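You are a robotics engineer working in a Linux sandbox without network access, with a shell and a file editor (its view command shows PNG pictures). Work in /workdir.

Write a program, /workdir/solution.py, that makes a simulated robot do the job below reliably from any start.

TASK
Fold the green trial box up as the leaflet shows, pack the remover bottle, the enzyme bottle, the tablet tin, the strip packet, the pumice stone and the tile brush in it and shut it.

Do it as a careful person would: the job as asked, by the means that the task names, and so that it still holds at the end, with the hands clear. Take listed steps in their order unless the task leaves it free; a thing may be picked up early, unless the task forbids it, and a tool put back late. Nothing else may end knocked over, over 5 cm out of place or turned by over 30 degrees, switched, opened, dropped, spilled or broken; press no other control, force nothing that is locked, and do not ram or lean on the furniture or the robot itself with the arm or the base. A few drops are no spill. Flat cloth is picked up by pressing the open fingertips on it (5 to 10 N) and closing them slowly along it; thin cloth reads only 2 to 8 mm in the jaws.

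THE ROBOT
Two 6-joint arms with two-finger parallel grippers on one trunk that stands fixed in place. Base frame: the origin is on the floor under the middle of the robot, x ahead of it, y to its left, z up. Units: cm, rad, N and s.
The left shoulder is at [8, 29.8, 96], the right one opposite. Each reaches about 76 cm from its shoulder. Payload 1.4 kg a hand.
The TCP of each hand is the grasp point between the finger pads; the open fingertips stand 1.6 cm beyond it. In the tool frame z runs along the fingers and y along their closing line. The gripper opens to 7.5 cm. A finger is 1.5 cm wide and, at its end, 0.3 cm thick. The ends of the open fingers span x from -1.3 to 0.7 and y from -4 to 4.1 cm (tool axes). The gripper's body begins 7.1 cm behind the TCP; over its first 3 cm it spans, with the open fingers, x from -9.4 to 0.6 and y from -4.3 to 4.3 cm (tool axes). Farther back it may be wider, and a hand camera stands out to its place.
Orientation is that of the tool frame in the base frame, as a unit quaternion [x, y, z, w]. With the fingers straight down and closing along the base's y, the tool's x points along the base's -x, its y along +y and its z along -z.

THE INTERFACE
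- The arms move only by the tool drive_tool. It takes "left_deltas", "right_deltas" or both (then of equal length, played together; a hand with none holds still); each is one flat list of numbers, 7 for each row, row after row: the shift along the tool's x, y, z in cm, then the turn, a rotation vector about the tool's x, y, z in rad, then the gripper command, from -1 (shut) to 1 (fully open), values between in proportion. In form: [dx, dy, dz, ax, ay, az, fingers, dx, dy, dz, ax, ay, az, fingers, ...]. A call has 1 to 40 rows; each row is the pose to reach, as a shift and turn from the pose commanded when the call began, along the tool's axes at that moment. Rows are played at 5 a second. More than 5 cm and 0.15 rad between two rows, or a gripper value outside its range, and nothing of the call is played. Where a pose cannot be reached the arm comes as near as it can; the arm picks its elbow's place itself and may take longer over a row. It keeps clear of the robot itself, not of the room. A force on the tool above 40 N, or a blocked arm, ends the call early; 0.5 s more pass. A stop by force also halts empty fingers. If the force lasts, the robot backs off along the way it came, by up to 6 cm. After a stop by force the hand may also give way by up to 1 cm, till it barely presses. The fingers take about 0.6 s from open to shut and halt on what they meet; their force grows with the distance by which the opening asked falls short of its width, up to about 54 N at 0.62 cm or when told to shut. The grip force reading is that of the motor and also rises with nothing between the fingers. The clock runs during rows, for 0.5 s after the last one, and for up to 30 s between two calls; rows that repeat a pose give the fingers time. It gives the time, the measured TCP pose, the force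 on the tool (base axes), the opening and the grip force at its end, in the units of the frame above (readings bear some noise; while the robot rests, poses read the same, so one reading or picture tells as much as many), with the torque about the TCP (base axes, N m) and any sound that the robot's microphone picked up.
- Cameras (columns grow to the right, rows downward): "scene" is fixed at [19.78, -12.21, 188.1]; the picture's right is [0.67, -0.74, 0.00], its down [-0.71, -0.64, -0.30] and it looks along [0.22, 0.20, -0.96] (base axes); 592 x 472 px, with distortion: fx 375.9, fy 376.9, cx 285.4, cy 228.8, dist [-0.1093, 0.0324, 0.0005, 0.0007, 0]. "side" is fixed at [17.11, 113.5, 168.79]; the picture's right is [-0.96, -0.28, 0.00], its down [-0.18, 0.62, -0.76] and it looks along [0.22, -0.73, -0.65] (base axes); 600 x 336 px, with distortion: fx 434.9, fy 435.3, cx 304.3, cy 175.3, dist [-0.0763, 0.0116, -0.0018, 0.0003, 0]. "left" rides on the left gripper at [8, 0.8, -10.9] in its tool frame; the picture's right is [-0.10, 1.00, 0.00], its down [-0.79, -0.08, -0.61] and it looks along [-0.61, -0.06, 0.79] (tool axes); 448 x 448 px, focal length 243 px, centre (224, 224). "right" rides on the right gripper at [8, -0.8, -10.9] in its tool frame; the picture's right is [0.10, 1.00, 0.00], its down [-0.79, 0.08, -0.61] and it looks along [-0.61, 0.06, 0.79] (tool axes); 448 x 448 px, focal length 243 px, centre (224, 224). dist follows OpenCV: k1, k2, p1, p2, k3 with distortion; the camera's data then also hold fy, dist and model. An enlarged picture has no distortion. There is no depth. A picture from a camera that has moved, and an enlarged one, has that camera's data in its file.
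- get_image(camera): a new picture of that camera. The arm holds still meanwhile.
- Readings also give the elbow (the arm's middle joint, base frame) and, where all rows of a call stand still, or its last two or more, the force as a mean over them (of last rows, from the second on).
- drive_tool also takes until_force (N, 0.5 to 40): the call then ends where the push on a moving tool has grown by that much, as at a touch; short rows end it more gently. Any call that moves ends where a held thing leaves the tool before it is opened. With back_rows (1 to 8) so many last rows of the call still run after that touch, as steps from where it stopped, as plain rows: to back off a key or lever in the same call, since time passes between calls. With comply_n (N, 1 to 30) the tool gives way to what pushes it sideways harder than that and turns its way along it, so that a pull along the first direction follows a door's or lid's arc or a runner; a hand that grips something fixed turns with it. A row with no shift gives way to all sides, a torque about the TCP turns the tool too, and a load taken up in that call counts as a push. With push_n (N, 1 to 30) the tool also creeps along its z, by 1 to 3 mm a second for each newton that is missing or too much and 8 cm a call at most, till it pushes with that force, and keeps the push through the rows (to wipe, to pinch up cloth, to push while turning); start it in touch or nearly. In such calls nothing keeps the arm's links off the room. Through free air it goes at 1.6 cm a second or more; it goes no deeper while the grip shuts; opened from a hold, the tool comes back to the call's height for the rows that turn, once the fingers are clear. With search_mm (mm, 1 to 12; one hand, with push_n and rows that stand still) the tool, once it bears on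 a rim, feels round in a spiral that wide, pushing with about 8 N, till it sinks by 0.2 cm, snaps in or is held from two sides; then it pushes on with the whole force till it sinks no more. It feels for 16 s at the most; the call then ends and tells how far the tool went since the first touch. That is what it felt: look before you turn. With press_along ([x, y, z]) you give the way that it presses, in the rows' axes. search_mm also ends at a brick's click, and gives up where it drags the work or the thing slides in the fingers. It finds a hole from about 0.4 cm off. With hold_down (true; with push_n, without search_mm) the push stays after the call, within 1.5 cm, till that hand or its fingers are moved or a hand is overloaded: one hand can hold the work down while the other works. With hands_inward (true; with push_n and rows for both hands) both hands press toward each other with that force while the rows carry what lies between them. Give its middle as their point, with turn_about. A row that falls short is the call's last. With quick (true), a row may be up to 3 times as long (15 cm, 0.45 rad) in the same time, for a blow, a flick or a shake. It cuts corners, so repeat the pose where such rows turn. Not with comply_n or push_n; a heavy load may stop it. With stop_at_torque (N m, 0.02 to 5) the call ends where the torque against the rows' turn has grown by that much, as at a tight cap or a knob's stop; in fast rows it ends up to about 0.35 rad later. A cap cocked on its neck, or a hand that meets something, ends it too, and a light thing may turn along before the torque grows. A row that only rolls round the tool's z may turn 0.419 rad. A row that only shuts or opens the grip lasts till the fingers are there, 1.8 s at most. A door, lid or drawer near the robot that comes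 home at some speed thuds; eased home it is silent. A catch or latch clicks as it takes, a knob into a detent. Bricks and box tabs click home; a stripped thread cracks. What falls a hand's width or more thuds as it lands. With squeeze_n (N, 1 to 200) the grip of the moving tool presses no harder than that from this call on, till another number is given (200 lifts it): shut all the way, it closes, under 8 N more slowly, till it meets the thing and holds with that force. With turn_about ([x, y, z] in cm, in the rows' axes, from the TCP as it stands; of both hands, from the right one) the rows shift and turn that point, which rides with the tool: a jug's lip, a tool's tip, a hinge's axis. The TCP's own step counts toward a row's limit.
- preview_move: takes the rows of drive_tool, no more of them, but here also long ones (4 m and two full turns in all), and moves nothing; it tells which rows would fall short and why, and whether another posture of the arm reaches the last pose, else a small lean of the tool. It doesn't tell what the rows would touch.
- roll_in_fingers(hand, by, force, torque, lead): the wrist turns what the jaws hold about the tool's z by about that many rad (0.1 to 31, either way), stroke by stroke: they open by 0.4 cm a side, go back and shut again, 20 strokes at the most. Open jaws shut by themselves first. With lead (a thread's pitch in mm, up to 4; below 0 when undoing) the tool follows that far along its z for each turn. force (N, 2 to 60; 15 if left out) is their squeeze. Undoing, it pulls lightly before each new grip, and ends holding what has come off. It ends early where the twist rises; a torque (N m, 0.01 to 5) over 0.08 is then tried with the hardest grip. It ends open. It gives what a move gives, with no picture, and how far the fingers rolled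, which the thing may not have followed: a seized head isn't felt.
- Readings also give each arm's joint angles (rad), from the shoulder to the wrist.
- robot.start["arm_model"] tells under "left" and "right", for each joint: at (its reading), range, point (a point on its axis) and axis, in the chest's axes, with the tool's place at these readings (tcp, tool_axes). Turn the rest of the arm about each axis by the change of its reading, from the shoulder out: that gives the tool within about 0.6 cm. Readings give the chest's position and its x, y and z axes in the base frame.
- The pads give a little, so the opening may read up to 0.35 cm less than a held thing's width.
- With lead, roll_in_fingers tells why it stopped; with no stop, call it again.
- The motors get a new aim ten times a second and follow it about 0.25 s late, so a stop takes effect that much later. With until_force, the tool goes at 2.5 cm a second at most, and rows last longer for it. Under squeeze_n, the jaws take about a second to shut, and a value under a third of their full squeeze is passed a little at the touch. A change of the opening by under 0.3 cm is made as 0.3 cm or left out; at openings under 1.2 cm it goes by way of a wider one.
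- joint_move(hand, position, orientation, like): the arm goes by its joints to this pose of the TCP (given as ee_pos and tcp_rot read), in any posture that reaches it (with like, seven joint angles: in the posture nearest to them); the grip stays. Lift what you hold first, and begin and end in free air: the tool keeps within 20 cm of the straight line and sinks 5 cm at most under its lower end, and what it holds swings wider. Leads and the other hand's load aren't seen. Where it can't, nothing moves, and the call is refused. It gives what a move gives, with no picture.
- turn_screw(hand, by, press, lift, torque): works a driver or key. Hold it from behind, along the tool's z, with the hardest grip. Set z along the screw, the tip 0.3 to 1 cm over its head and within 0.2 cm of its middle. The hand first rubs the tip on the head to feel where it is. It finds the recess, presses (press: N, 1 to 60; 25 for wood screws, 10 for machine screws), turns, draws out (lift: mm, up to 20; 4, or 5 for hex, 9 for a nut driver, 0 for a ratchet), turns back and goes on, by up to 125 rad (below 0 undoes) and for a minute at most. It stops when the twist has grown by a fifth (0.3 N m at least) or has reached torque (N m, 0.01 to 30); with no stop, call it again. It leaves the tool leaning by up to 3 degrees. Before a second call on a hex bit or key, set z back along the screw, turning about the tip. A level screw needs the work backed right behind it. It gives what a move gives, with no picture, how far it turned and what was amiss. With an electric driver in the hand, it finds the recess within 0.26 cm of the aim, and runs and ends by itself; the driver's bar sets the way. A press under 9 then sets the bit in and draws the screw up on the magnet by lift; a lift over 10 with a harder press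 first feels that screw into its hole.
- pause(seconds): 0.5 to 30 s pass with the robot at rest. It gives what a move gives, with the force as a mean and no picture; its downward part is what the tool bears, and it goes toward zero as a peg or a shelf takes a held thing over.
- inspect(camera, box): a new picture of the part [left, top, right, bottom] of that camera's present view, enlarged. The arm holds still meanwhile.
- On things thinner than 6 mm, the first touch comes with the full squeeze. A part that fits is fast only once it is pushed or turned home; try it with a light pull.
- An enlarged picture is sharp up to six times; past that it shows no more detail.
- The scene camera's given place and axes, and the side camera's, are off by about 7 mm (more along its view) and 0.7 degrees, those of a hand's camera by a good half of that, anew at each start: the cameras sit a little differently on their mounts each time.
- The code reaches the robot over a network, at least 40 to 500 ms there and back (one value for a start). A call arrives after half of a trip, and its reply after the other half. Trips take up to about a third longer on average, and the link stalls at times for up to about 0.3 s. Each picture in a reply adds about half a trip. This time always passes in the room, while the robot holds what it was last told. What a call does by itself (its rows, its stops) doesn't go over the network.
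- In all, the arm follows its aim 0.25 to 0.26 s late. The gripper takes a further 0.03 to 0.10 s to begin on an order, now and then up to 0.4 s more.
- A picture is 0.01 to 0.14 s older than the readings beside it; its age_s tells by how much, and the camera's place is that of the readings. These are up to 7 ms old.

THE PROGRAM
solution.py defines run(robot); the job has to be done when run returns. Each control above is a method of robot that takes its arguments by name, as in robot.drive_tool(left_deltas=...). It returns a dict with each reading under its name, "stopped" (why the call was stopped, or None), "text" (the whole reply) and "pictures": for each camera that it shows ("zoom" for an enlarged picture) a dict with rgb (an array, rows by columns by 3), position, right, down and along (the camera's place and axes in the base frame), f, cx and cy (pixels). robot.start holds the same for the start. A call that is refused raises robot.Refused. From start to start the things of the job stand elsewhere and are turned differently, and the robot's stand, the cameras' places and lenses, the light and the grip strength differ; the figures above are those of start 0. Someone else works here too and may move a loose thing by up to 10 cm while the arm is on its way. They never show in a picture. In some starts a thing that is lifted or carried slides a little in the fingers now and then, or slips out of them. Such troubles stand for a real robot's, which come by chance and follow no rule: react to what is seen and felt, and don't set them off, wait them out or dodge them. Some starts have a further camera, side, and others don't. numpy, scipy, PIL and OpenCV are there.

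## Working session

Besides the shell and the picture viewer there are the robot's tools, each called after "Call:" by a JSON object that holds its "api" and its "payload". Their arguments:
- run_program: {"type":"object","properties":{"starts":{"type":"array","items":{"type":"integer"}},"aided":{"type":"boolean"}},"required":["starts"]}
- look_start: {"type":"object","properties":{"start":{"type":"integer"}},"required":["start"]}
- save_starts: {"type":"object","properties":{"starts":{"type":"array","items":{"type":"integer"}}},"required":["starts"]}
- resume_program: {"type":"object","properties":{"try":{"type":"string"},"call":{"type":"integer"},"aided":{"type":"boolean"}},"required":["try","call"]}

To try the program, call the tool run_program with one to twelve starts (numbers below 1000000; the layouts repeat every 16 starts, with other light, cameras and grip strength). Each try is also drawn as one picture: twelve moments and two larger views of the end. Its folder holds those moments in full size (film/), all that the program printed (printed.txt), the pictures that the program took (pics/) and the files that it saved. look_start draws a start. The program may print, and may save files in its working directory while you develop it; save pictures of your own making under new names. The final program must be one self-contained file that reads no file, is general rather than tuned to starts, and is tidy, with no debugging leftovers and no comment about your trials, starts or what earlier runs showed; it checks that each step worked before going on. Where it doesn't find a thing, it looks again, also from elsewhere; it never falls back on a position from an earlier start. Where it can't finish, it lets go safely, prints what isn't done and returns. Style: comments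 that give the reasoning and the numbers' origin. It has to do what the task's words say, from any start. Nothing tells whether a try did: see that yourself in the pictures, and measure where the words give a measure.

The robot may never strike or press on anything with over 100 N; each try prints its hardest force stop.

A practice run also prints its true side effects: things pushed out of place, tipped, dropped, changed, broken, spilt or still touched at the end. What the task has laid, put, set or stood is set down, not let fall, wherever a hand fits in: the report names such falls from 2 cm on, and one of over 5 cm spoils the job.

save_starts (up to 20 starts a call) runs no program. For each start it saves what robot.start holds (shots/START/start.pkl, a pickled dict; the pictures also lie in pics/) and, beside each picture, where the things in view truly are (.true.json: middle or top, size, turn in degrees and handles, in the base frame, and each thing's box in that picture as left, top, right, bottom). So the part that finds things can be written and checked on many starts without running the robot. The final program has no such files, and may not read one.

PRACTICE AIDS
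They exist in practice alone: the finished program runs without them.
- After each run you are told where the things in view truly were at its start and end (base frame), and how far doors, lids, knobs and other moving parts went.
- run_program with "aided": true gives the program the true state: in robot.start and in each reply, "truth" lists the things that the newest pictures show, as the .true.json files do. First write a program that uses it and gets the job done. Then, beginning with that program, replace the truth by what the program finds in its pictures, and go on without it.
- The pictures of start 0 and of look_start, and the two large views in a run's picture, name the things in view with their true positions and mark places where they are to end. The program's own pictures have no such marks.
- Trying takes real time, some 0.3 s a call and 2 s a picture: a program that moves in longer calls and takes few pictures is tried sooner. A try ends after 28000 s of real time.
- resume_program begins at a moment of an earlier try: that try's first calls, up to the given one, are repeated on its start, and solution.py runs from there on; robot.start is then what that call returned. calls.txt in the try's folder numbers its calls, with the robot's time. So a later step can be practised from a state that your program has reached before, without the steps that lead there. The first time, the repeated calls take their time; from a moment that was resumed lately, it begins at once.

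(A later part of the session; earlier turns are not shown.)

```bash
cd /workdir; cat pack.py; cat job.py
```

```text
from lid import *

GRIP_HEIGHT = 0.7


class Grasp:
    """A way to take a thing by its long sides and to set it down elsewhere. Taken with a lean, it rolls square to the pads."""

    def __init__(self, hand, kind, source, target, slant, flip, lean, offset):
        self.hand, self.width, self.lean = hand, kind.size[1], lean
        self.square, R = ramp(V, 0, slant, flip), ramp(V, lean, slant, flip)
        point = lowest(self.square, 0) * [1, 0, 1] if slant else (-0.1, 0, TIP)
        self.taker, self.putter = Finger(hand, source, R, 0.0, point), Finger(hand, target, self.square, 0.0, point)
        self.spot = np.array([offset, 0, self.height(0.6)])

    def height(self, play):
        return max(GRIP_HEIGHT, 0.35 + np.sin(rad(abs(self.lean))) * (self.width + play + 0.6) / 2)

    def take(self, above=0.0, play=None, rows=1):
        width = 0.0 if play is None else min(self.width + play, 7.5)
        return self.taker.to((self.spot[0], 0, self.height(play or 0.6) + above), rows=rows, width=width)

    def put(self, above=0.0, play=None, force=(0, 0, 0), rows=1):
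        return self.putter.to(self.spot + above * UP, force, rows, width=0.0 if play is None else self.width + play)


def turned(place, angle):
    other = copy(place)
    other.yaw, other.R = place.yaw + angle, place.R @ turn(UP, angle)
    return other


def in_box(rig, item):
    return np.abs(rig.box.local(item.p)[:2]).max() < 9.2


def others(rig, kind):
    return [cloud for name, cloud in rig.obstacles.items() if name != kind.name]


def plan_item(rig, kind, item, target):
    yaws, offsets = (np.radians(range(0, 180, 20)), [0]) if kind.solids is TIN else ([0], (0, 1.5, -1.5))
    slants, leans = (0, 15, -15, 30, 42), (0, 10, -10) + (20, -20) * (kind.solids is not TIN)
    play = 1.2 if in_box(rig, item) else 2.4

    def options():
        for hand, yaw, slant, flip, way, lean, offset in product(rig.hands.values(), yaws, slants, (1, -1), (0, np.pi), leans, offsets):
            g = Grasp(hand, kind, turned(item, yaw), turned(target, way), slant, flip, lean, offset)
            swing = abs(wrap(g.putter.frame.yaw - g.taker.frame.yaw))
            cost = abs(slant) / 30 + (lean / 12) ** 2 + abs(offset) / 2 + swing / 15
            yield cost, (g, play), [g.take(0, play), g.take(), g.take(6, play), g.put(0, 0.6), g.put(8, 0.6)]
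    return Site([cloud for cloud in others(rig, kind) if np.abs(rig.box.local(cloud.mean(0))[:2]).max() > 9.2], [raised(rig.box)]).choose(options())


def shove(rig, kind, target):
    """Slide a thing that can't be taken where it lies to a better place, with the shut fingertips."""
    item = rig.items[kind.name]
    around, points = others(rig, kind) + [rig.box.cloud()], block(kind.size) @ item.R.T
    free, ways = Cloud(*around), [(length, turn(UP, rad(a)) @ U) for length in (5, 9) for a in range(0, 360, 30)]
    shoulder = np.array([12, np.sign(item.p[1]) * 28, TABLE])
    for length, way in sorted(ways, key=lambda w: w[0] + abs(np.linalg.norm(item.p + w[0] * w[1] - shoulder) - 32)):
        there = Frame(*(item.p + length * way)[:2], item.yaw)
        room = min(free.gap(item.p + t * way + points, 0) for t in (length / 2, length))
        if there.p[0] < rig.edge + 4 or room < 1.5 or plan_item(rig, kind, there, target).margin < 0.8:
            continue
        ahead = np.abs(points @ cross(UP, way)) < 1.2
        start = item.p - TABLE * UP + ((points[ahead] @ way).min() - 1.2) * way + 0.8 * UP

        def options():
            for hand, azimuth, tilt, spin in product(rig.hands.values(), range(0, 360, 30), (10, 25, 37, 48), range(-180, 180, 30)):
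                finger = Finger(hand, Frame(), leaning(azimuth, tilt, spin))
                path = [finger.to(start + 5 * UP), finger.to(start), finger.to(start + (length + 1) * way), finger.to(start + length * way + 5 * UP)]
                yield tilt / 20, path, path
        choice = Site(around, [rig.obstacles[kind.name]]).choose(options())
        if choice.margin > -0.3:
            path = chosen(choice, f"slide the {kind.name}")
            rig.go(path[0])
            rig.move(*path[1:], speed=6)
            return note_item(rig, kind, there)


def look_at_item(rig, view, kind):
    """Find a thing again near where it was, in a hand's view from above; if it isn't there, its place is forgotten."""
    item, box = rig.items.pop(kind.name), rig.box
    del rig.obstacles[kind.name]
    for plate in box.plates():
        normal = cross(plate[1] - plate[0], plate[2] - plate[1])
        if (box.local(view.p) - plate[0]) @ normal * ((box.local(item.p + UP) - plate[0]) @ normal) < 0:
            view.hide([plate @ box.R.T + box.p])
    inside = item.p[2] > TABLE + 0.1 or in_box(rig, item)
    share = TUMBLED_SHARE if kind.name in rig.tumbled else 1
    for reach, most, least in ((2, 20, 0.35 if inside else 0.7), (12, 180, share * (0.55 if inside else 0.68))):
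        allowed = vacancy(rig) if reach > 2 else None
        score, found = spot_item(view, any_way_up(rig, kind), item, reach, most, allowed, inside)
        log("  item", kind.name, round(score, 2), item.local(found.p)[:2], round(np.degrees(wrap(found.yaw - item.yaw))))
        peek("item", view, kind, found)
        if score > least:
            note_item(rig, kind, cap_first(view, found) if kind.solids is BOTTLE and not inside else found)
            return True
    return False


def confirm(rig, view, kind):
    """See that a thing still lies where it was put; glare or a finger may hide it, so look from other sides too."""
    item = rig.items[kind.name]
    for way in (None, 0.4 * U - UP, -UP, -0.4 * V - UP):
        view = view if way is None else vantage(rig, free_hands(rig), item.p, rig.box.R @ way, 26)
        if view:
            note_item(rig, kind, item)
            if look_at_item(rig, view, kind):
                return


def pick_up(rig, kind, target):
    """Plan, go above the thing and look; plan anew if it lies elsewhere by then."""
    for _ in range(4):
        if kind.name not in rig.items:
            for hand in rig.hands.values():
                rig.park(hand)
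            find_items(rig, [kind])
        item = rig.items[kind.name]
        choice = plan_item(rig, kind, item, target)
        if choice.margin < -0.5 and not in_box(rig, item):
            shove(rig, kind, target)
            item = rig.items[kind.name]
            choice = plan_item(rig, kind, item, target)
        g, play = chosen(choice, f"take the {kind.name}")
        log("grasp", g.hand.name, g.taker.R[:, 2], g.spot)
        rig.park(g.hand.other)
        rig.go(g.take(7 if in_box(rig, item) else 5, play))
        if not look_at_item(rig, rig.look(g.hand.name), kind):
            continue
        found = rig.items[kind.name]
        if np.linalg.norm(found.p - item.p) > 2 or abs(wrap(found.yaw - item.yaw)) > 0.3:
            continue
        g.taker.frame = turned(found, g.taker.frame.yaw - item.yaw)
        rig.move(g.take(2.2, play))
        g.taker.trim = (g.spot - g.taker.where()) * (U + V)
        rig.move(g.take(0, play), g.take(0, 0.6, 3), g.take(rows=2), rest=5, squeeze_n=25)
        log("  took", g.hand.width, g.taker.where() - g.spot, g.taker.trim)
        for width in kind.size[1:3 if kind.name in rig.tumbled else 2]:
            if abs(g.hand.width - width) < 0.7:
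                g.width = width
                return g
        rig.move(g.take(0, play, 3), g.take(7, play), squeeze_n=200)
    raise Trouble(f"the {kind.name} can't be taken")


def set_down(rig, g):
    rig.move(g.put(3))
    g.putter.trim = (g.spot - g.putter.where()) * (U + V)
    rig.move(g.put(1.2), g.put(-0.2, None, -2 * UP, 4), rest=3)
    log("  set", g.hand.width, g.putter.where() - g.spot, g.putter.trim, g.hand.felt)
    g.hand.load = None
    rig.move(g.put(0, 0.6, rows=3), g.put(0, 0.6, rows=2), g.put(8, 0.6), squeeze_n=200)


def transfer(rig, kind, target):
    """Take a thing to the place that target() gives, and see where it has come to lie."""
    g = pick_up(rig, kind, target())
    hand, source, way = g.hand, rig.items[kind.name], g.putter.frame.yaw - target().yaw
    held = np.r_[g.taker.where()[0], g.spot[1:]]
    hand.load = (block(kind.size) - held) @ g.square + g.taker.point
    del rig.obstacles[kind.name]
    rig.laid.discard(kind.name)
    try:
        rig.move(g.take(7 if in_box(rig, source) else 5))
        g.spot = held
        rig.go(g.put(7 if in_box(rig, target()) else 5))
        if in_box(rig, target()):
            posture, shift = hand.goal, observe(rig)
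            g.putter.frame = turned(target(), way)
            if shift > 1.5 or not np.array_equal(posture, hand.goal):
                approach(rig, g.put(7))
                g.putter.frame = turned(target(), way)
        if abs(hand.width - g.width) > 0.8:
            raise Trouble(f"the {kind.name} has slipped")
        set_down(rig, g)
    except Trouble:
        p, R = hand.now()
        along = R @ g.square.T @ U
        note_item(rig, kind, Frame(*p[:2], np.arctan2(along[1], along[0])))
        slipped = abs(hand.width - g.width) >= 0.8 or "left the tool" in str(rig.reply["stopped"])
        if hand.load is not None and not slipped:
            del rig.obstacles[kind.name]
            g.putter.frame = g.taker.frame
            try:
                rig.go(g.put(7))
                set_down(rig, g)
            finally:
                note_item(rig, kind, source)
        else:
            rig.tumbled.add(kind.name)
        raise
    rig.laid.add(kind.name)
    note_item(rig, kind, g.putter.frame)
    confirm(rig, rig.look(hand.name), kind)


def packing_place(box, kind):
    place = Frame(*box.at(*kind.spot, 0)[:2], box.yaw + np.arctan2(-kind.across[0], kind.across[1]))
    place.p[2] += CARD
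    return place


def packed(rig, kind, play):
    """Whether a thing lies within play (cm) of its place, and clear of where the wings and the flap come down."""
    item = rig.items.get(kind.name)
    if item is None or kind.name not in rig.laid:
        return False
    u, v, _ = rig.box.local(np.vstack(kind.solids) @ item.R.T + item.p).T
    return np.linalg.norm(rig.box.local(item.p)[:2] - kind.spot) < play and np.abs(u).max() < 9.45 and v.min() > -7.85


def track(box, stations):
    """Points that the blank passes over on its way to these stations."""
    flat = np.vstack(list(PANEL_CLOUDS.values()))[::2]
    places = [Frame(*(box.p + t * (s.p - box.p))[:2], box.yaw + t * wrap(s.yaw - box.yaw)) for s in stations for t in np.linspace(0, 1, 7)]
    return np.vstack([flat @ place.R.T + place.p for place in places])


def elbow_room(stations):
    """Points that the hands may need round the blank at these stations."""
    room = np.vstack([block((42, 24, 0))[::2], block((14, 8, 0))[::2] - 23 * V])
    return np.vstack([room @ s.R.T + s.p for s in stations])


def put_aside(rig, kind, zone):
    """Take a thing to the nearest vacant place outside the zone from which it is easily taken again."""
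    if kind.name not in rig.items:
        return find_items(rig, [kind])
    item, around = rig.items[kind.name], Cloud(*(cloud * [1, 1, 0] for cloud in others(rig, kind)))
    places = [Frame(x, y, item.yaw + yaw) for x in np.arange(max(min(item.p[0], rig.box.p[0] - 8), 26), 62, 3) for y in range(-57, 58, 3) for yaw in (0, np.pi / 2)]

    def handy(place):
        points = block((*kind.size[:2], 0))[::2] @ place.R.T + place.p
        vacant = zone.gap(points, 0) > 3.5 and around.gap(points * [1, 1, 0], 0) > 3.5
        return vacant and plan_item(rig, kind, place, place).score > -0.3
    places.sort(key=lambda place: np.linalg.norm(place.p - item.p) + abs(place.yaw - item.yaw))
    place = max(islice(filter(handy, places), 6), key=lambda place: min(plan_item(rig, kind, item, place).margin, 0.5), default=None)
    if place is None:
        raise Trouble(f"there is no room to put the {kind.name} aside")
    log("aside", kind.name, item.p[:2], place.p[:2])
    transfer(rig, kind, lambda: place)


def put_in(rig, kind):
    item = rig.items.get(kind.name)
    if item and not in_box(rig, item) and plan_item(rig, kind, item, packing_place(rig.box, kind)).margin < -0.5:
        put_aside(rig, kind, Cloud(block((36, 50, 0)) @ rig.box.R.T + rig.box.at(0, 8, 0)))
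    transfer(rig, kind, lambda: packing_place(rig.box, kind))
from pack import *

WORK_PLACE, WING_PLACE = (39.3, 0, 3), (39.1, -4.4, 30, {"base": 20})
FLAP_PLACE, PACKING_PLACE = (39.1, 1.6, 5), (40.1, -1.4, 10)


def attempt(rig, what, act, *folds, way=None):
    """Do a step, back off if it goes wrong, and look at what has come of it."""
    log("STEP", what)
    try:
        act()
        observe(rig, *folds, way=way)
    except Trouble as trouble:
        print(f"Trouble while trying to {what}: {trouble}")
        log("TROUBLE", trouble)
        rig.back_off()
        rig.box.angles["base"] = 0
        observe(rig, *folds, way=way)


def persist(rig, what, act, done, *folds, way=None, tries=4):
    for _ in range(tries):
        if done():
            return
        attempt(rig, what, act, *folds, way=way)
    if not done():
        raise Trouble(f"couldn't {what}")


def crease(rig, name, least, act, *folds, way=None):
    persist(rig, f"fold the {name}", act, lambda: rig.box.angles.get(name, 0) > least, name, *folds, way=way)


def bring_to(rig, place):
    persist(rig, "move the blank", lambda: carry_box(rig, place), lambda: apart(rig.box, place) < 2.2)


def prepare(rig):
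    get_bearings(rig)
    for hand in rig.hands.values():
        survey(rig, hand)
    find_items(rig, KINDS)


def stands(rig, s):
    return rig.overbent.get(s) and rig.box.angles[SIDES[s]] > 82


def plan_sides(rig, work, tried):
    """Which side to raise next, and the places that the blank is to pass: each side can be reached only in some places, and only a raised side serves as a handle."""
    box, cleared = rig.box, copy(rig)
    cleared.obstacles = {"leaflet": rig.obstacles["leaflet"]}
    leaflet = Cloud(rig.obstacles["leaflet"])

    def ease(s, place):
        failures = sum(side == s and apart(place, other) < 2 for side, other in tried)
        return plan_side(cleared, place, s).score - 4 * failures

    def elsewhere(s):
        handle = Box(*box.p[:2], box.yaw, {**box.angles, SIDES[-s]: 90, ear_name(-s, 1): -35, ear_name(-s, -1): -35})
        for dx, dy, yaw in product((0, 1, 2.5, 5), (0, -6, -12), (0, 9, 18)):
            place = Box(work.p[0] - s * dx, work.p[1] + dy, work.yaw + rad(yaw), handle.angles)
            if leaflet.gap(place.cloud(), 0) > 0.6 and (carrying := plan_carry(cleared, handle, place)).result:
                yield carrying.score + ease(s, place) - apart(place, work) / 5, place

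    flat, options = [s for s in SIDES if not stands(rig, s)], []
    for s in flat:
        if len(flat) == 1:
            options += [(ease(s, box) + 1, s, copy(box))] + [(score, s, place) for score, place in elsewhere(s)]
        elif (here := ease(s, box)) > NO_CHOICE.score:
            options += [(here + score, s, copy(box), place) for score, place in elsewhere(-s)]
    if not options:
        raise Trouble("the sides can't be reached")
    return max(options, key=lambda option: option[0])[1:]


def clear_way(rig, places):
    def outside_of(cloud):
        return kind.name in rig.items and cloud.gap(rig.obstacles[kind.name], 0) > 1.5
    passed = track(rig.box, places)
    zone = Cloud(passed, elbow_room(places))
    for kind in KINDS:
        try:
            persist(rig, f"put the {kind.name} aside", lambda: put_aside(rig, kind, zone), lambda: outside_of(zone))
        except Trouble:
            if not outside_of(Cloud(passed)):
                raise


def fold_sides(rig):
    work, tried = rig.station(*WORK_PLACE), []
    while not all(stands(rig, s) for s in SIDES):
        if len(tried) == 8:
            raise Trouble("the sides don't stay up")
        s, *places = plan_sides(rig, work, tried)
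        log("plan", s, [(place.p[:2], round(np.degrees(place.yaw))) for place in (*places, work)])
        tried.append((s, places[0]))
        clear_way(rig, [*places, work])
        if stands(rig, -s):
            bring_to(rig, places[0])
        attempt(rig, f"fold the {SIDES[s]} side", lambda: fold_side(rig, s), SIDES[s], ear_name(s, 1), ear_name(s, -1))
    bring_to(rig, work)


def fold_ears(rig):
    for e, s in product((1, -1), SIDES):
        crease(rig, ear_name(s, e), 70, lambda: fold_ear(rig, s, e), SIDES[s], way=rig.box.R @ [8 * s, -13 * e, -23])


def fold_front(rig):
    for s, name in SIDES.items():
        rig.box.angles[name] = min(rig.box.angles[name], 85)
        persist(rig, f"right the {name} side", lambda: nudge_side(rig, s), lambda: rig.box.angles[name] > 85)
    crease(rig, "front", 38, lambda: raise_front(rig))


def latch_front(rig):
    rig.clicks = 0
    persist(rig, "roll the inner wall over", lambda: roll_over(rig),
            lambda: rig.clicks > 0 and rig.box.angles["front"] > 80, "front")
    rig.box.angles.update(LATCHED)


def fold_back(rig):
    crease(rig, "back", 17, lambda: tip_tray(rig))


def fold_lid_edges(rig):
    wings, flap, packing = (rig.station(*place) for place in (WING_PLACE, FLAP_PLACE, PACKING_PLACE))
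    for s in SIDES:
        crease(rig, SIDES[s] + " wing", 70, lambda: (shift_box(rig, wings, [flap, packing]), fold_wing(rig, s)))
    crease(rig, "flap", 55, lambda: (shift_box(rig, flap, [packing]), fold_flap(rig)))
    persist(rig, "move the box", lambda: (shift_box(rig, packing), leave_wall(rig)),
            lambda: not rig.holder and apart(rig.box, packing) < 3, "back")


def pack(rig):
    for _ in range(3):
        for kind in KINDS:
            persist(rig, f"pack the {kind.name}", lambda: put_in(rig, kind), lambda: packed(rig, kind, 1.5))
        view = vantage(rig, free_hands(rig), rig.box.p, -UP, 35)
        for kind in KINDS:
            confirm(rig, view, kind)
        if all(packed(rig, kind, 1.5) for kind in KINDS):
            return
    raise Trouble("the things don't stay in their places")


def shut(rig):
    def closure():
        return rig.box.angles["back"] + rig.box.angles.get("lid", 0)
    persist(rig, "shut the lid", lambda: press_lid(rig) if closure() > 166 else shut_lid(rig),
            lambda: closure() > 176 and not rig.ajar, "lid", "back", way=rig.box.R @ (U - 0.8 * UP))
    for hand in rig.hands.values():
        rig.park(hand)


STAGES = [("find the blank and the things", prepare),
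          ("fold the sides up", fold_sides),
          ("fold the ears in", fold_ears),
          ("fold the front up", fold_front),
          ("roll the inner wall over", latch_front),
          ("fold the back up", fold_back),
          ("fold the wings and the flap in", fold_lid_edges),
          ("pack the things", pack),
          ("shut the lid", shut)]


def carry_out(rig, stage):
    """Each stage first looks at what is done already, so after a setback it can simply be begun again."""
    try:
        stage(rig)
    except Trouble as trouble:
        print(f"Beginning the stage again: {trouble}")
        log("TROUBLE again", trouble)
        rig.back_off()
        stage(rig)


def run(robot):
    rig = Rig(robot)
    for number, (_, stage) in enumerate(STAGES):
        try:
            carry_out(rig, stage)
        except Exception as trouble:
            print(f"Stopped: {trouble}. Not done: " + ", ".join(name for name, _ in STAGES[number:]) + ".")
            rig.back_off()
            return
    print("The box is folded, packed and shut.")
```

```bash
cd /workdir; cat fold.py
```

```text
from things import *

SIDES = {1: "far", -1: "near"}
LATCHED = dict(far=90, near=90, front=90, top=86, inner=94)


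def ramp(out, lean, slant, flip):
    """Tool orientation with one pad facing the box as a ramp; slant leans the hand along the edge, camera first."""
    tilt = turn(np.cross(UP, out), rad(lean))
    return frame(tilt @ turn(out, -flip * rad(slant)) @ -UP, tilt @ out * flip)


def pad_side(R, out):
    """Which finger (the sign of the tool's y) lies toward out."""
    return np.sign(R[:, 1] @ out)


class Arc:
    """A fingertip's way round a crease: angles (degrees) count from out toward over; radii is a table of (angle, radius)."""

    def __init__(self, hinge, out, over, *radii):
        self.hinge, self.out, self.over, self.radii = hinge, out, over, np.array(radii).T

    def ray(self, angle):
        return np.cos(rad(angle)) * self.out + np.sin(rad(angle)) * self.over

    def at(self, angle, beyond=0.0):
        return self.hinge + (np.interp(angle, *self.radii) + beyond) * self.ray(angle)

    def angle(self, place):
        d = place - self.hinge
        return 90 + np.degrees(np.arctan2(-d @ self.out, d @ self.over))


def sweep(rig, finger, arc, goal, force, most, step=14):
    """Push a panel round its crease. Each aim lies just ahead of where the finger has really got to, and the push grows while it lags."""
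    angle, more, stuck = arc.angle(finger.where()), 0.0, 0
    while angle < goal - 3 and stuck < 2:
        aim = min(angle + step, goal)
        rig.move(finger.to(arc.at(aim), force(angle) + more * arc.ray(angle + 90)), rest=1)
        last, angle = angle, arc.angle(finger.where())
        log("    sweep %.0f more %.1f" % (angle, more), finger.where() - arc.at(angle), finger.hand.felt)
        stuck += more >= most and angle < last + 2
        more = np.clip(more + 2.5 * (0.7 - (angle - last) / (aim - last)), -2, most)
    return angle


def raised(box, *stages):
    """Points of the panels that stand off the table, now and at these further stages of folding."""
    points = np.vstack([Box(*box.p[:2], box.yaw, {**box.angles, **stage}).cloud() for stage in ({}, *stages)])
    return points[points[:, 2] > TABLE + 0.7]


def holders(rig, hand, box, spots, force, walls):
    """Ranked ways for this hand to press the box down at one of the spots."""
    def options():
        for azimuth, tilt, spin in product(range(0, 360, 45), (10, 22, 34, 46), (-100, -50, 0, 50, 100)):
            finger = Finger(hand, box, leaning(azimuth, tilt, spin))
            for u, v in spots:
                press = finger.to((u, v, 0.3), force)
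                q = press.joints()
                give = 1 if q is None else np.abs(hand.push(q, press.force)[3:]).max()
                if give < 0.18 and press.place[0] > rig.edge + 1.5:
                    yield (tilt / 40) ** 2 + abs(spin) / 300 + 5 * give, (finger, np.array([u, v, 0.0]), force), [press]
    return Site([*rig.obstacles.values(), walls]).rank(options())


def hold(rig, finger, spot, force):
    rig.go(finger.to(spot + 5 * UP))
    rig.move(finger.to(spot + UP), finger.to(spot + 0.2 * UP, rows=3), finger.to(spot + 0.2 * UP, force, 4))
    rig.holder, finger.spot = finger, spot
    log("  hold", finger.hand.name, spot, finger.where() - spot, finger.hand.felt)
    if finger.hand.felt[2] < 0.4 * -force[2]:
        finger.hand.astray = True
        raise Trouble(f"the {finger.hand.name} hand doesn't bear on the box")


def let_go(rig):
    if rig.holder:
        finger, rig.holder = rig.holder, None
        place = finger.where()
        rig.move(finger.to(place, rows=3), finger.to(place + 6 * UP))


def with_holder(rig, what, hand, workers, spots, force, walls):
    """The best of these ways for one hand to work while the other holds the box down, which it then does."""
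    if rig.holder and rig.holder.hand is hand.other and cdist([rig.holder.spot[:2]], spots).min() < 3:
        choice = pair(workers, [Choice(rig.holder, 0, 9, hand.other.body_now())])
        if choice.margin > 0:
            return chosen(choice, what)[0]
    let_go(rig)
    worker, holder = chosen(pair(workers, holders(rig, hand.other, rig.box, spots, force, walls)), what)
    hold(rig, *holder)
    return worker


def approach(rig, waypoint, *folds):
    """Go to the start of a step and take a last look from there: the plan holds only while the box is about where it was."""
    rig.go(waypoint)
    posture = waypoint.hand.goal
    if observe(rig, *folds) > 2.5:
        raise Trouble("the box has been moved")
    if not np.array_equal(posture, waypoint.hand.goal):
        rig.go(waypoint)


def touch_down(rig, finger, place):
    """Set a fingertip on the table, which tells its true level; returns the force to keep it there, none if the table ends short of it.

    The joints' friction makes it land up to 1 cm off: then it hops once.
    """
    for _ in range(2):
        rig.move(finger.to(place + UP), finger.to(place - 0.2 * UP, rows=4), finger.to(place - 0.2 * UP, -3 * UP, 2))
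        miss = finger.where() - place
        log("  down", miss, "level", round(finger.level, 2))
        if finger.level + miss[2] < -0.9:
            finger.level, finger.trim = -0.3, np.zeros(3)
            rig.move(finger.to(place + UP), finger.to(place, rows=4))
            return 0
        finger.level += min(miss[2], 1)
        if np.linalg.norm(miss[:2]) < 0.65:
            break
        finger.trim = -0.5 * miss * (U + V)
        rig.move(finger.to(place + 2 * UP))
    finger.trim = np.zeros(3)
    return 3


def stroke(finger, arc, radius, angle, push, lift, ease, down=3):
    """Waypoints that lift a flat panel by a fingertip's friction on its cut edge, and let it spring back; the forces are eased to that share at the top."""
    def edge(share, push=0.0, lift=0.0, rows=1, beyond=0.0):
        return finger.to(arc.hinge + (radius + beyond) * arc.ray(share * angle), lift * UP - push * arc.out, rows)
    return [edge(0, 0.3 * push, -down, 3), edge(0, push, -down, 4), edge(0, push, -down), edge(0, push, 0, 2),
            edge(0.4, push, lift, 7), edge(1, ease * push, ease * lift, 7), edge(1, ease * push, ease * lift, 2),
            edge(1, rows=5, beyond=1.5)]


def pry(rig, finger, arc, radius, *how):
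    down = touch_down(rig, finger, arc.hinge + (radius + (1.15, 1.15, 1.5, 0.9, 1.8)[rig.strokes % 5]) * arc.out)
    rig.strokes += 1
    rig.move(*stroke(finger, arc, radius, *how, down))
    peek("pried")


def side_arc(hinge, out):
    return Arc(hinge, out, UP, (0, 4.95), (22, 4.75), (55, 4.6), (80, 4.1), (140, 4.2))


def side_workers(rig, hand, box, s):
    out = s * U

    def options():
        for v, slant, flip, lean in product((7, 3.5, 0, -3.5, -7), (0, 15, 30, 42), (1, -1), (18, 12)):
            finger, arc = Finger(hand, box, ramp(out, lean, slant, flip), 7.5), side_arc(10.15 * out + v * V, out)
            landing = finger.to(arc.at(0, 1.2) - 0.2 * UP, -3 * UP)
            if landing.joints() is not None:
                pushing = stroke(finger, arc, 5.15, 34, 16, 5.5, 0.85)
                over = [finger.to(arc.at(a), push * arc.ray(a + 90)) for a, push in ((60, 4.5), (100, 4.5), (148, 12))]
                off_table = np.clip(rig.edge + 2 - landing.place[0], 0, 2)
                cost = hand.hardness(landing.joints()) / 3 + (18 - lean) / 6 + 5 * off_table
                yield cost, (finger, arc), [landing, pushing[2], *pushing[4:6], *over]
    return Site(rig.obstacles.values(), [raised(box)]).rank(options())


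def plan_side(rig, box, s):
    def askew(worker, holder):
        offset = abs(worker[1].hinge[1] - holder[1][1])
        return offset / 6 + 0.7 * max(offset - 9.5, 0)
    name, best = SIDES[s], NO_CHOICE
    walls = raised(box, {name: 60}, {name: 100}, {name: 135})
    for hand in rig.hands.values():
        workers = side_workers(rig, hand, box, s)
        if workers:
            spots = [(-s * u, -hand.side * v) for u in (2, 6) for v in (6, 2, -2)]
            best = max(best, pair(workers, holders(rig, hand.other, box, spots, 8 * s * U - 21 * UP, walls), askew), key=lambda c: c.score)
    return best


def overbend(rig, finger, arc, again):
    def bent(push, rows):
        return finger.to(arc.at(148), push * arc.ray(238), rows)
    if again:
        for _ in range(3):
            rig.move(bent(14, 5), bent(14, 27), finger.to(arc.at(130), 3 * arc.ray(220), 5))
        return
    for push in (12, 15, 18):
        rig.move(bent(push, 5))
        log("  overbent", push, round(arc.angle(finger.where())), finger.where() - arc.at(148), finger.hand.felt)
        if arc.angle(finger.where()) > 145:
            break
    if arc.angle(finger.where()) < 168:
        rig.pause(10)


def fold_side(rig, s):
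    name, out = SIDES[s], s * U
    (finger, arc), holder = chosen(plan_side(rig, rig.box, s), f"raise the {name} side")
    log("side", finger.hand.name, arc.hinge, finger.R[:, 0], finger.R[:, 2])
    hold(rig, *holder)
    hover, rig.strokes = finger.to(arc.at(0, 1) + 5.5 * UP), 0
    approach(rig, hover)
    while (angle := rig.box.angles.get(name, 0)) < 13:
        if rig.strokes == 6:
            raise Trouble(f"the {name} side slips off the finger")
        pry(rig, finger, arc, 5.15, 34, 16 + 0.4 * rig.strokes, 5.5, 0.85)
        approach(rig, hover, name)
    if angle < 45:
        under = angle - 11
        rig.move(finger.to(arc.at(under, 1.2), rows=4), finger.to(arc.at(under), rows=4), finger.to(arc.at(under), -6 * out, 3),
                 *(finger.to(arc.at(under + a), -push * out + 2 * UP, 3) for a, push in ((8, 7), (18, 7), (30, 4.5))))
    else:
        rig.move(finger.to(arc.at(angle - 22, 2)), finger.to(arc.at(angle - 5), 3 * arc.ray(angle + 90), 4))
    log("  engaged", round(arc.angle(finger.where())), finger.where() - arc.hinge, finger.hand.felt)
    if arc.angle(finger.where()) > angle + 50:
        rig.box.angles[name] = 0
        raise Trouble(f"the finger missed the {name} side")
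    reached = sweep(rig, finger, arc, 132, lambda a: 4 * arc.ray(a + 90) - np.interp(a, (30, 60), (3, 0)) * arc.ray(a), 5)
    if reached > 120:
        again, rig.overbent[s] = s in rig.overbent, False
        overbend(rig, finger, arc, again)
        rig.overbent[s] = True
        peek("overbent", name)
    rig.move(*(finger.to(arc.at(a), rows=2) for a in np.arange(min(arc.angle(finger.where()) - 10, 135), 60, -15)), finger.to(arc.hinge + 3 * out + 8 * UP))
    rig.box.angles.update({name: 90, ear_name(s, 1): -25, ear_name(s, -1): -25})
    let_go(rig)


def plan_carry(rig, box, target):
    def options():
        for hand, s, v, slant, flip in product(rig.hands.values(), SIDES, (-3, 0, 3, 6), (0, 20), (1, -1)):
            R, grip = ramp(s * U, 0, slant, flip), np.array([10.15 * s, v, 3.4])
            here, there = Finger(hand, box, R, 4.0, (0, 0, 0)), Finger(hand, target, R, 4.0, (0, 0, 0))
            if box.angles.get(SIDES[s], 0) > 70:
                path = [here.to(grip + 0.5 * s * U), here.to(grip + 5 * UP), there.to(grip), there.to(grip + 5 * UP)]
                yield abs(v - 5) / 6 + slant / 50, (here, there, grip, s), path
    return Site(rig.obstacles.values()).choose(options())


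def carry_box(rig, target):
    """Slide the blank to another place by one of its raised sides."""
    box = rig.box
    here, there, grip, s = chosen(plan_carry(rig, box, target), "move the blank")
    free = grip + 0.3 * s * U
    rig.park(here.hand.other)
    approach(rig, here.to(free + 5 * UP))
    rig.move(here.to(free), here.to(grip, width=0, rows=5), rest=3)
    log("  gripped", here.hand.name, grip, here.hand.width)
    if here.hand.width < 0.08:
        raise Trouble("the fingers missed the side")
    grip[1] = here.where()[1]
    rig.move(there.to(grip + 0.2 * UP, width=0), there.to(grip, width=0), speed=5)
    rig.move(there.to(grip + (grip - there.where()) * (U + V), width=0, rows=3))
    log("  carried", there.where() - grip)
    box.place(*target.p[:2], target.yaw)
    rig.move(there.to(free, rows=4), there.to(free + 5 * UP))


def overhang(R, side, direction):
    """How far a fingertip stands out from its pad's end in a level direction, and how much farther the finger does for each cm above."""
    edges = np.array([(x, side * y, -1) for x in (-1, 0) for y in (0, 0.27)]) @ R.T
    corners = np.array([(x, side * y, 0) for x in (-0.75, 0.75) for y in (0, 0.3)]) @ R.T
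    return (corners @ direction).max(), max(0, (edges @ direction / np.maximum(edges[:, 2], 0.1)).max())


def ear_name(s, e):
    return SIDES[s] + (" back ear" if e > 0 else " front ear")


def fold_ear(rig, s, e):
    box, out, name, hand = rig.box, s * U, ear_name(s, e), rig.left if e > 0 else rig.right
    hinge = np.array([s * (10.15 + 1.8 / np.tan(rad(box.angles[SIDES[s]]))), 8.8 * e, 1.8])
    arc, start = Arc(hinge, e * V, -out, (0, 4.2), (60, 4.2), (100, 3.8)), -66

    def reach(finger, angle):
        tip, slope = overhang(finger.R, pad_side(finger.R, out), arc.ray(angle + 90))
        return tip + 3.2 * slope, slope

    def place(finger, angle):
        return arc.at(angle) - reach(finger, angle)[0] * arc.ray(angle + 90)

    def options():
        for lean, slant, flip, twist in product((0, 8), (0, 15, 30), (1, -1), (-20, 0, 20)):
            R = turn(UP, rad(twist)) @ ramp(out, lean, slant, flip)
            finger = Finger(hand, box, R, 7.5, (-0.1, 3.75 * pad_side(R, out), TIP))
            cost = sum(reach(finger, a)[0] for a in (0, 0, 0, 25, 50, 100, 155)) / 2
            cost += 15 * max(reach(finger, a)[1] for a in (15, 40))
            yield cost, finger, [finger.to(place(finger, start) + 4.5 * UP), *(finger.to(place(finger, a)) for a in (start, 45, 100, 155))]
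    walls = raised(box, {name: 90})
    finger = with_holder(rig, f"fold the {name}", hand, Site(rig.obstacles.values(), [walls]).rank(options()), [(0, -14 * e), (-4, -14 * e)], -12 * UP, walls)
    log("ear", name, finger.R[:, 0], finger.R[:, 2], [round(reach(finger, a)[1], 2) for a in (0, 15, 40)])
    approach(rig, finger.to(place(finger, start) + 4.5 * UP))
    rig.move(finger.to(place(finger, start) + 4.5 * UP), finger.to(place(finger, start), rows=7), rest=1)
    if finger.where()[2] > 3:
        raise Trouble(f"the finger has landed on the {name}")
    box.angles[name] = 40
    rig.move(*(finger.to(place(finger, a), arc.ray(a + 90)) for a in np.linspace(start + 20, 155, 11)), rest=12)
    log("  at", finger.where() - place(finger, 155), hand.felt)
    peek("held", name)
    reached = min(arc.angle(finger.where()), 150)
    rig.move(*(finger.to(place(finger, a)) for a in np.linspace(reached - 15, reached / 2, 4)), finger.to(place(finger, reached / 2 - 5) + 5.5 * UP))
    box.angles.update({name: 0.56 * reached, SIDES[s]: 85})


def nudge_side(rig, s):
    """Folding its ears leaves a side leaning out, where the crease's friction keeps it: push it upright till the ears meet the floor."""
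    box, out, hand = rig.box, s * U, rig.right

    def options():
        for v, lean, slant, flip in product((-6, -3, 0, 3, 6), (5, -8, -20), (0, 15, 30), (1, -1)):
            R = ramp(out, lean, slant, flip)
            finger = Finger(hand, box, R, 5.0, (0, 2.5 * pad_side(R, out), TIP))
            place = (10.3 + 0.03 * max(-lean, 0)) * out + v * V + 3.4 * UP
            path = [finger.to(place + 2.8 * out + 4 * UP), finger.to(place + 2.8 * out), finger.to(place, -3 * out)]
            yield slant / 30 + abs(lean - 5) / 20, (finger, place), path
    workers = Site(rig.obstacles.values(), [raised(box)]).rank(options())
    finger, place = with_holder(rig, f"right the {SIDES[s]} side", hand, workers, [(0, 4)], -16 * UP, raised(box))
    approach(rig, finger.to(place + 2.8 * out + 4 * UP))
    rig.move(finger.to(place + 2.8 * out), finger.to(place, -3 * out, 5), rest=4)
    log("  nudged", finger.where() - place)
    peek("nudged", SIDES[s])
    rig.move(finger.to(place + 2.5 * out, rows=4), finger.to(place + 2.5 * out + 4 * UP))
    box.angles[SIDES[s]] = 88


def raise_front(rig):
    """Pry the blank's front end off the table, slide a pad under it as a ramp, and lift it upright."""
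    box, hand = rig.box, rig.right

    def options():
        for u, slant, flip, lean in product((0, -2.5, 2.5), (0, 15, 30), (1, -1), (45, 38)):
            steep, flat = (Finger(hand, box, ramp(-V, a, slant, flip), 7.5) for a in (18, lean))
            arc = Arc(np.array([u, -9.15, 0]), -V, UP, (0, 7.4))
            edge = arc.at(0, 3.74)
            q = steep.to(edge).joints()
            if q is not None:
                path = [steep.to(edge - 1.3 * V), steep.to(edge, 12 * V), flat.to(edge - V), *(flat.to(arc.at(a)) for a in (0, 45, 95))]
                yield hand.hardness(q) / 3 + (45 - lean) / 7 + slant / 30, (steep, flat, arc, edge), path
    workers, spots = Site(rig.obstacles.values(), [raised(box)]).rank(options()), [(u, 4) for u in (-3, 0, 3)]
    steep, flat, arc, edge = with_holder(rig, "raise the front", hand, workers, spots, -6 * V - 20 * UP, raised(box, {"front": 45}, {"front": 90}))
    log("front", edge, flat.R[:, 0], flat.R[:, 2])
    rig.strokes = 0
    for push in (12, 13.5, 15):
        approach(rig, steep.to(edge - V + 4 * UP), "front")
        if box.angles["front"] < 16:
            pry(rig, steep, arc, 11.14, 38, push, 4, 0.9)
        flat.level = steep.level
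        rig.move(flat.to(edge - 1.2 * V + UP), flat.to(edge - V, -3 * UP, 4))
        flat.level += np.clip(flat.where()[2], -1, 1)
        rig.move(flat.to(edge + 0.1 * UP, rows=3), flat.to(arc.at(0) + 0.3 * UP, 3.6 * V + 1.6 * UP, 8))
        log("  under", flat.where() - arc.at(0), hand.felt)
        if flat.where()[1] > edge[1] + 1.5:
            break
        rig.move(flat.to(edge - V + 0.3 * UP, rows=6), flat.to(edge - 2 * V + 3 * UP))
    else:
        raise Trouble("the finger doesn't get under the front")
    rig.move(*(flat.to(arc.at(a), 3 * arc.ray(a + 90)) for a in range(15, 88, 12)), rest=14)
    log("  up", flat.where() - arc.at(87))
    peek("held", "front")
    rig.move(*(flat.to(arc.at(a)) for a in (75, 60, 45)), flat.to(arc.at(35, 5)))
    box.angles.update(front=46, top=11)


def roll_over(rig):
    box, hand = rig.box, rig.right
    arc, start = Arc(-9.15 * V, -V, UP, (0, 9.7)), min(box.angles["front"], 50) - 18
    course = [(*arc.at(a)[1:], 3, 20, (a - 50) / 20 * arc.ray(a + 90)) for a in (start, 65, 90)]
    course += [(-7.6, 9.3, 5, 15, (0, 2.5, -2)), (-6.2, 8.2, 6, 8, (0, 1, -4)), (-5.5, 6.8, 5.6, 4, (0, 0, -5)),
               (-5.3, 5.4, 5, 0, (0, -1, -6)), (-5.4, 4.0, 4.3, 0, (0, -1, -6)), (-5.6, 2.5, 3.9, 0, (0, 0, -6)),
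               (-5.7, 1.1, 3.8, -3, (0, 0, -4)), (-7.0, 1.2, 2.9, -10, (0, 0, -2)), (-8.4, 1.2, 1.25, -15, (0, 0, 0))]

    def options():
        for u, slant, flip in product((0, -2), (0, 12, 24), (1, -1)):
            finger = Finger(hand, box, ramp(-V, 0, slant, flip))

            def to(v, z, width, lean, force=(0, 0, 0), rows=3, u=u, finger=finger, slant=slant, flip=flip):
                return finger.to((u, v, z), force, rows, ramp(-V, lean, slant, flip), width, (-0.1, pad_side(finger.R, V) * width / 2, TIP))
            yield abs(u) / 4 + slant / 24, to, [to(*c) for c in course[1::2]]
    workers, spots = Site(rig.obstacles.values()).rank(options()), list(product((-3, 0, 3), (4, 7.5)))
    walls = raised(box, {"front": 90}, {"front": 90, "top": 90})
    to = with_holder(rig, "roll the inner wall over", hand, workers, spots, -16 * UP, walls)
    approach(rig, to(*arc.at(start, 3)[1:], 3, 20))
    rig.clicks, tips = 0, Finger(hand, box, np.eye(3), 0.0, (0, 0, TIP))
    rig.move(*(to(*c) for c in course), rest=4)
    log("  shut", tips.where(), hand.width, hand.felt, rig.clicks)
    box.angles.update(LATCHED)
    peek("shut", "front", "top", "inner")
    rig.move(to(-8.4, 1.0, 1.25, -15, -16 * UP), to(-8.4, 1.0, 1.6, -15, -12 * UP), rest=3)
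    log("  drag", tips.where(), hand.width, hand.felt, rig.clicks)
    rig.move(to(-8.3, 1.0, 1.95, -15, -5 * UP), to(-8.0, 1.2, 2.8, -12), rest=3)
    rig.move(to(-7.4, 1.4, 2.8, 0), to(-7.4, 7.2, 2.8, 0), to(-8.55, 7.2, 0, 0), to(-8.55, 6.0, 0, 0))
    v = -17.1 - tips.where()[1]
    rig.move(to(v, 5.6, 0, 0, -16 * UP, 5), rest=4)
    log("  pressed", tips.where(), hand.felt, rig.clicks)
    rig.move(to(v, 5.6, 0, 0), to(v, 9, 0, 0))
```

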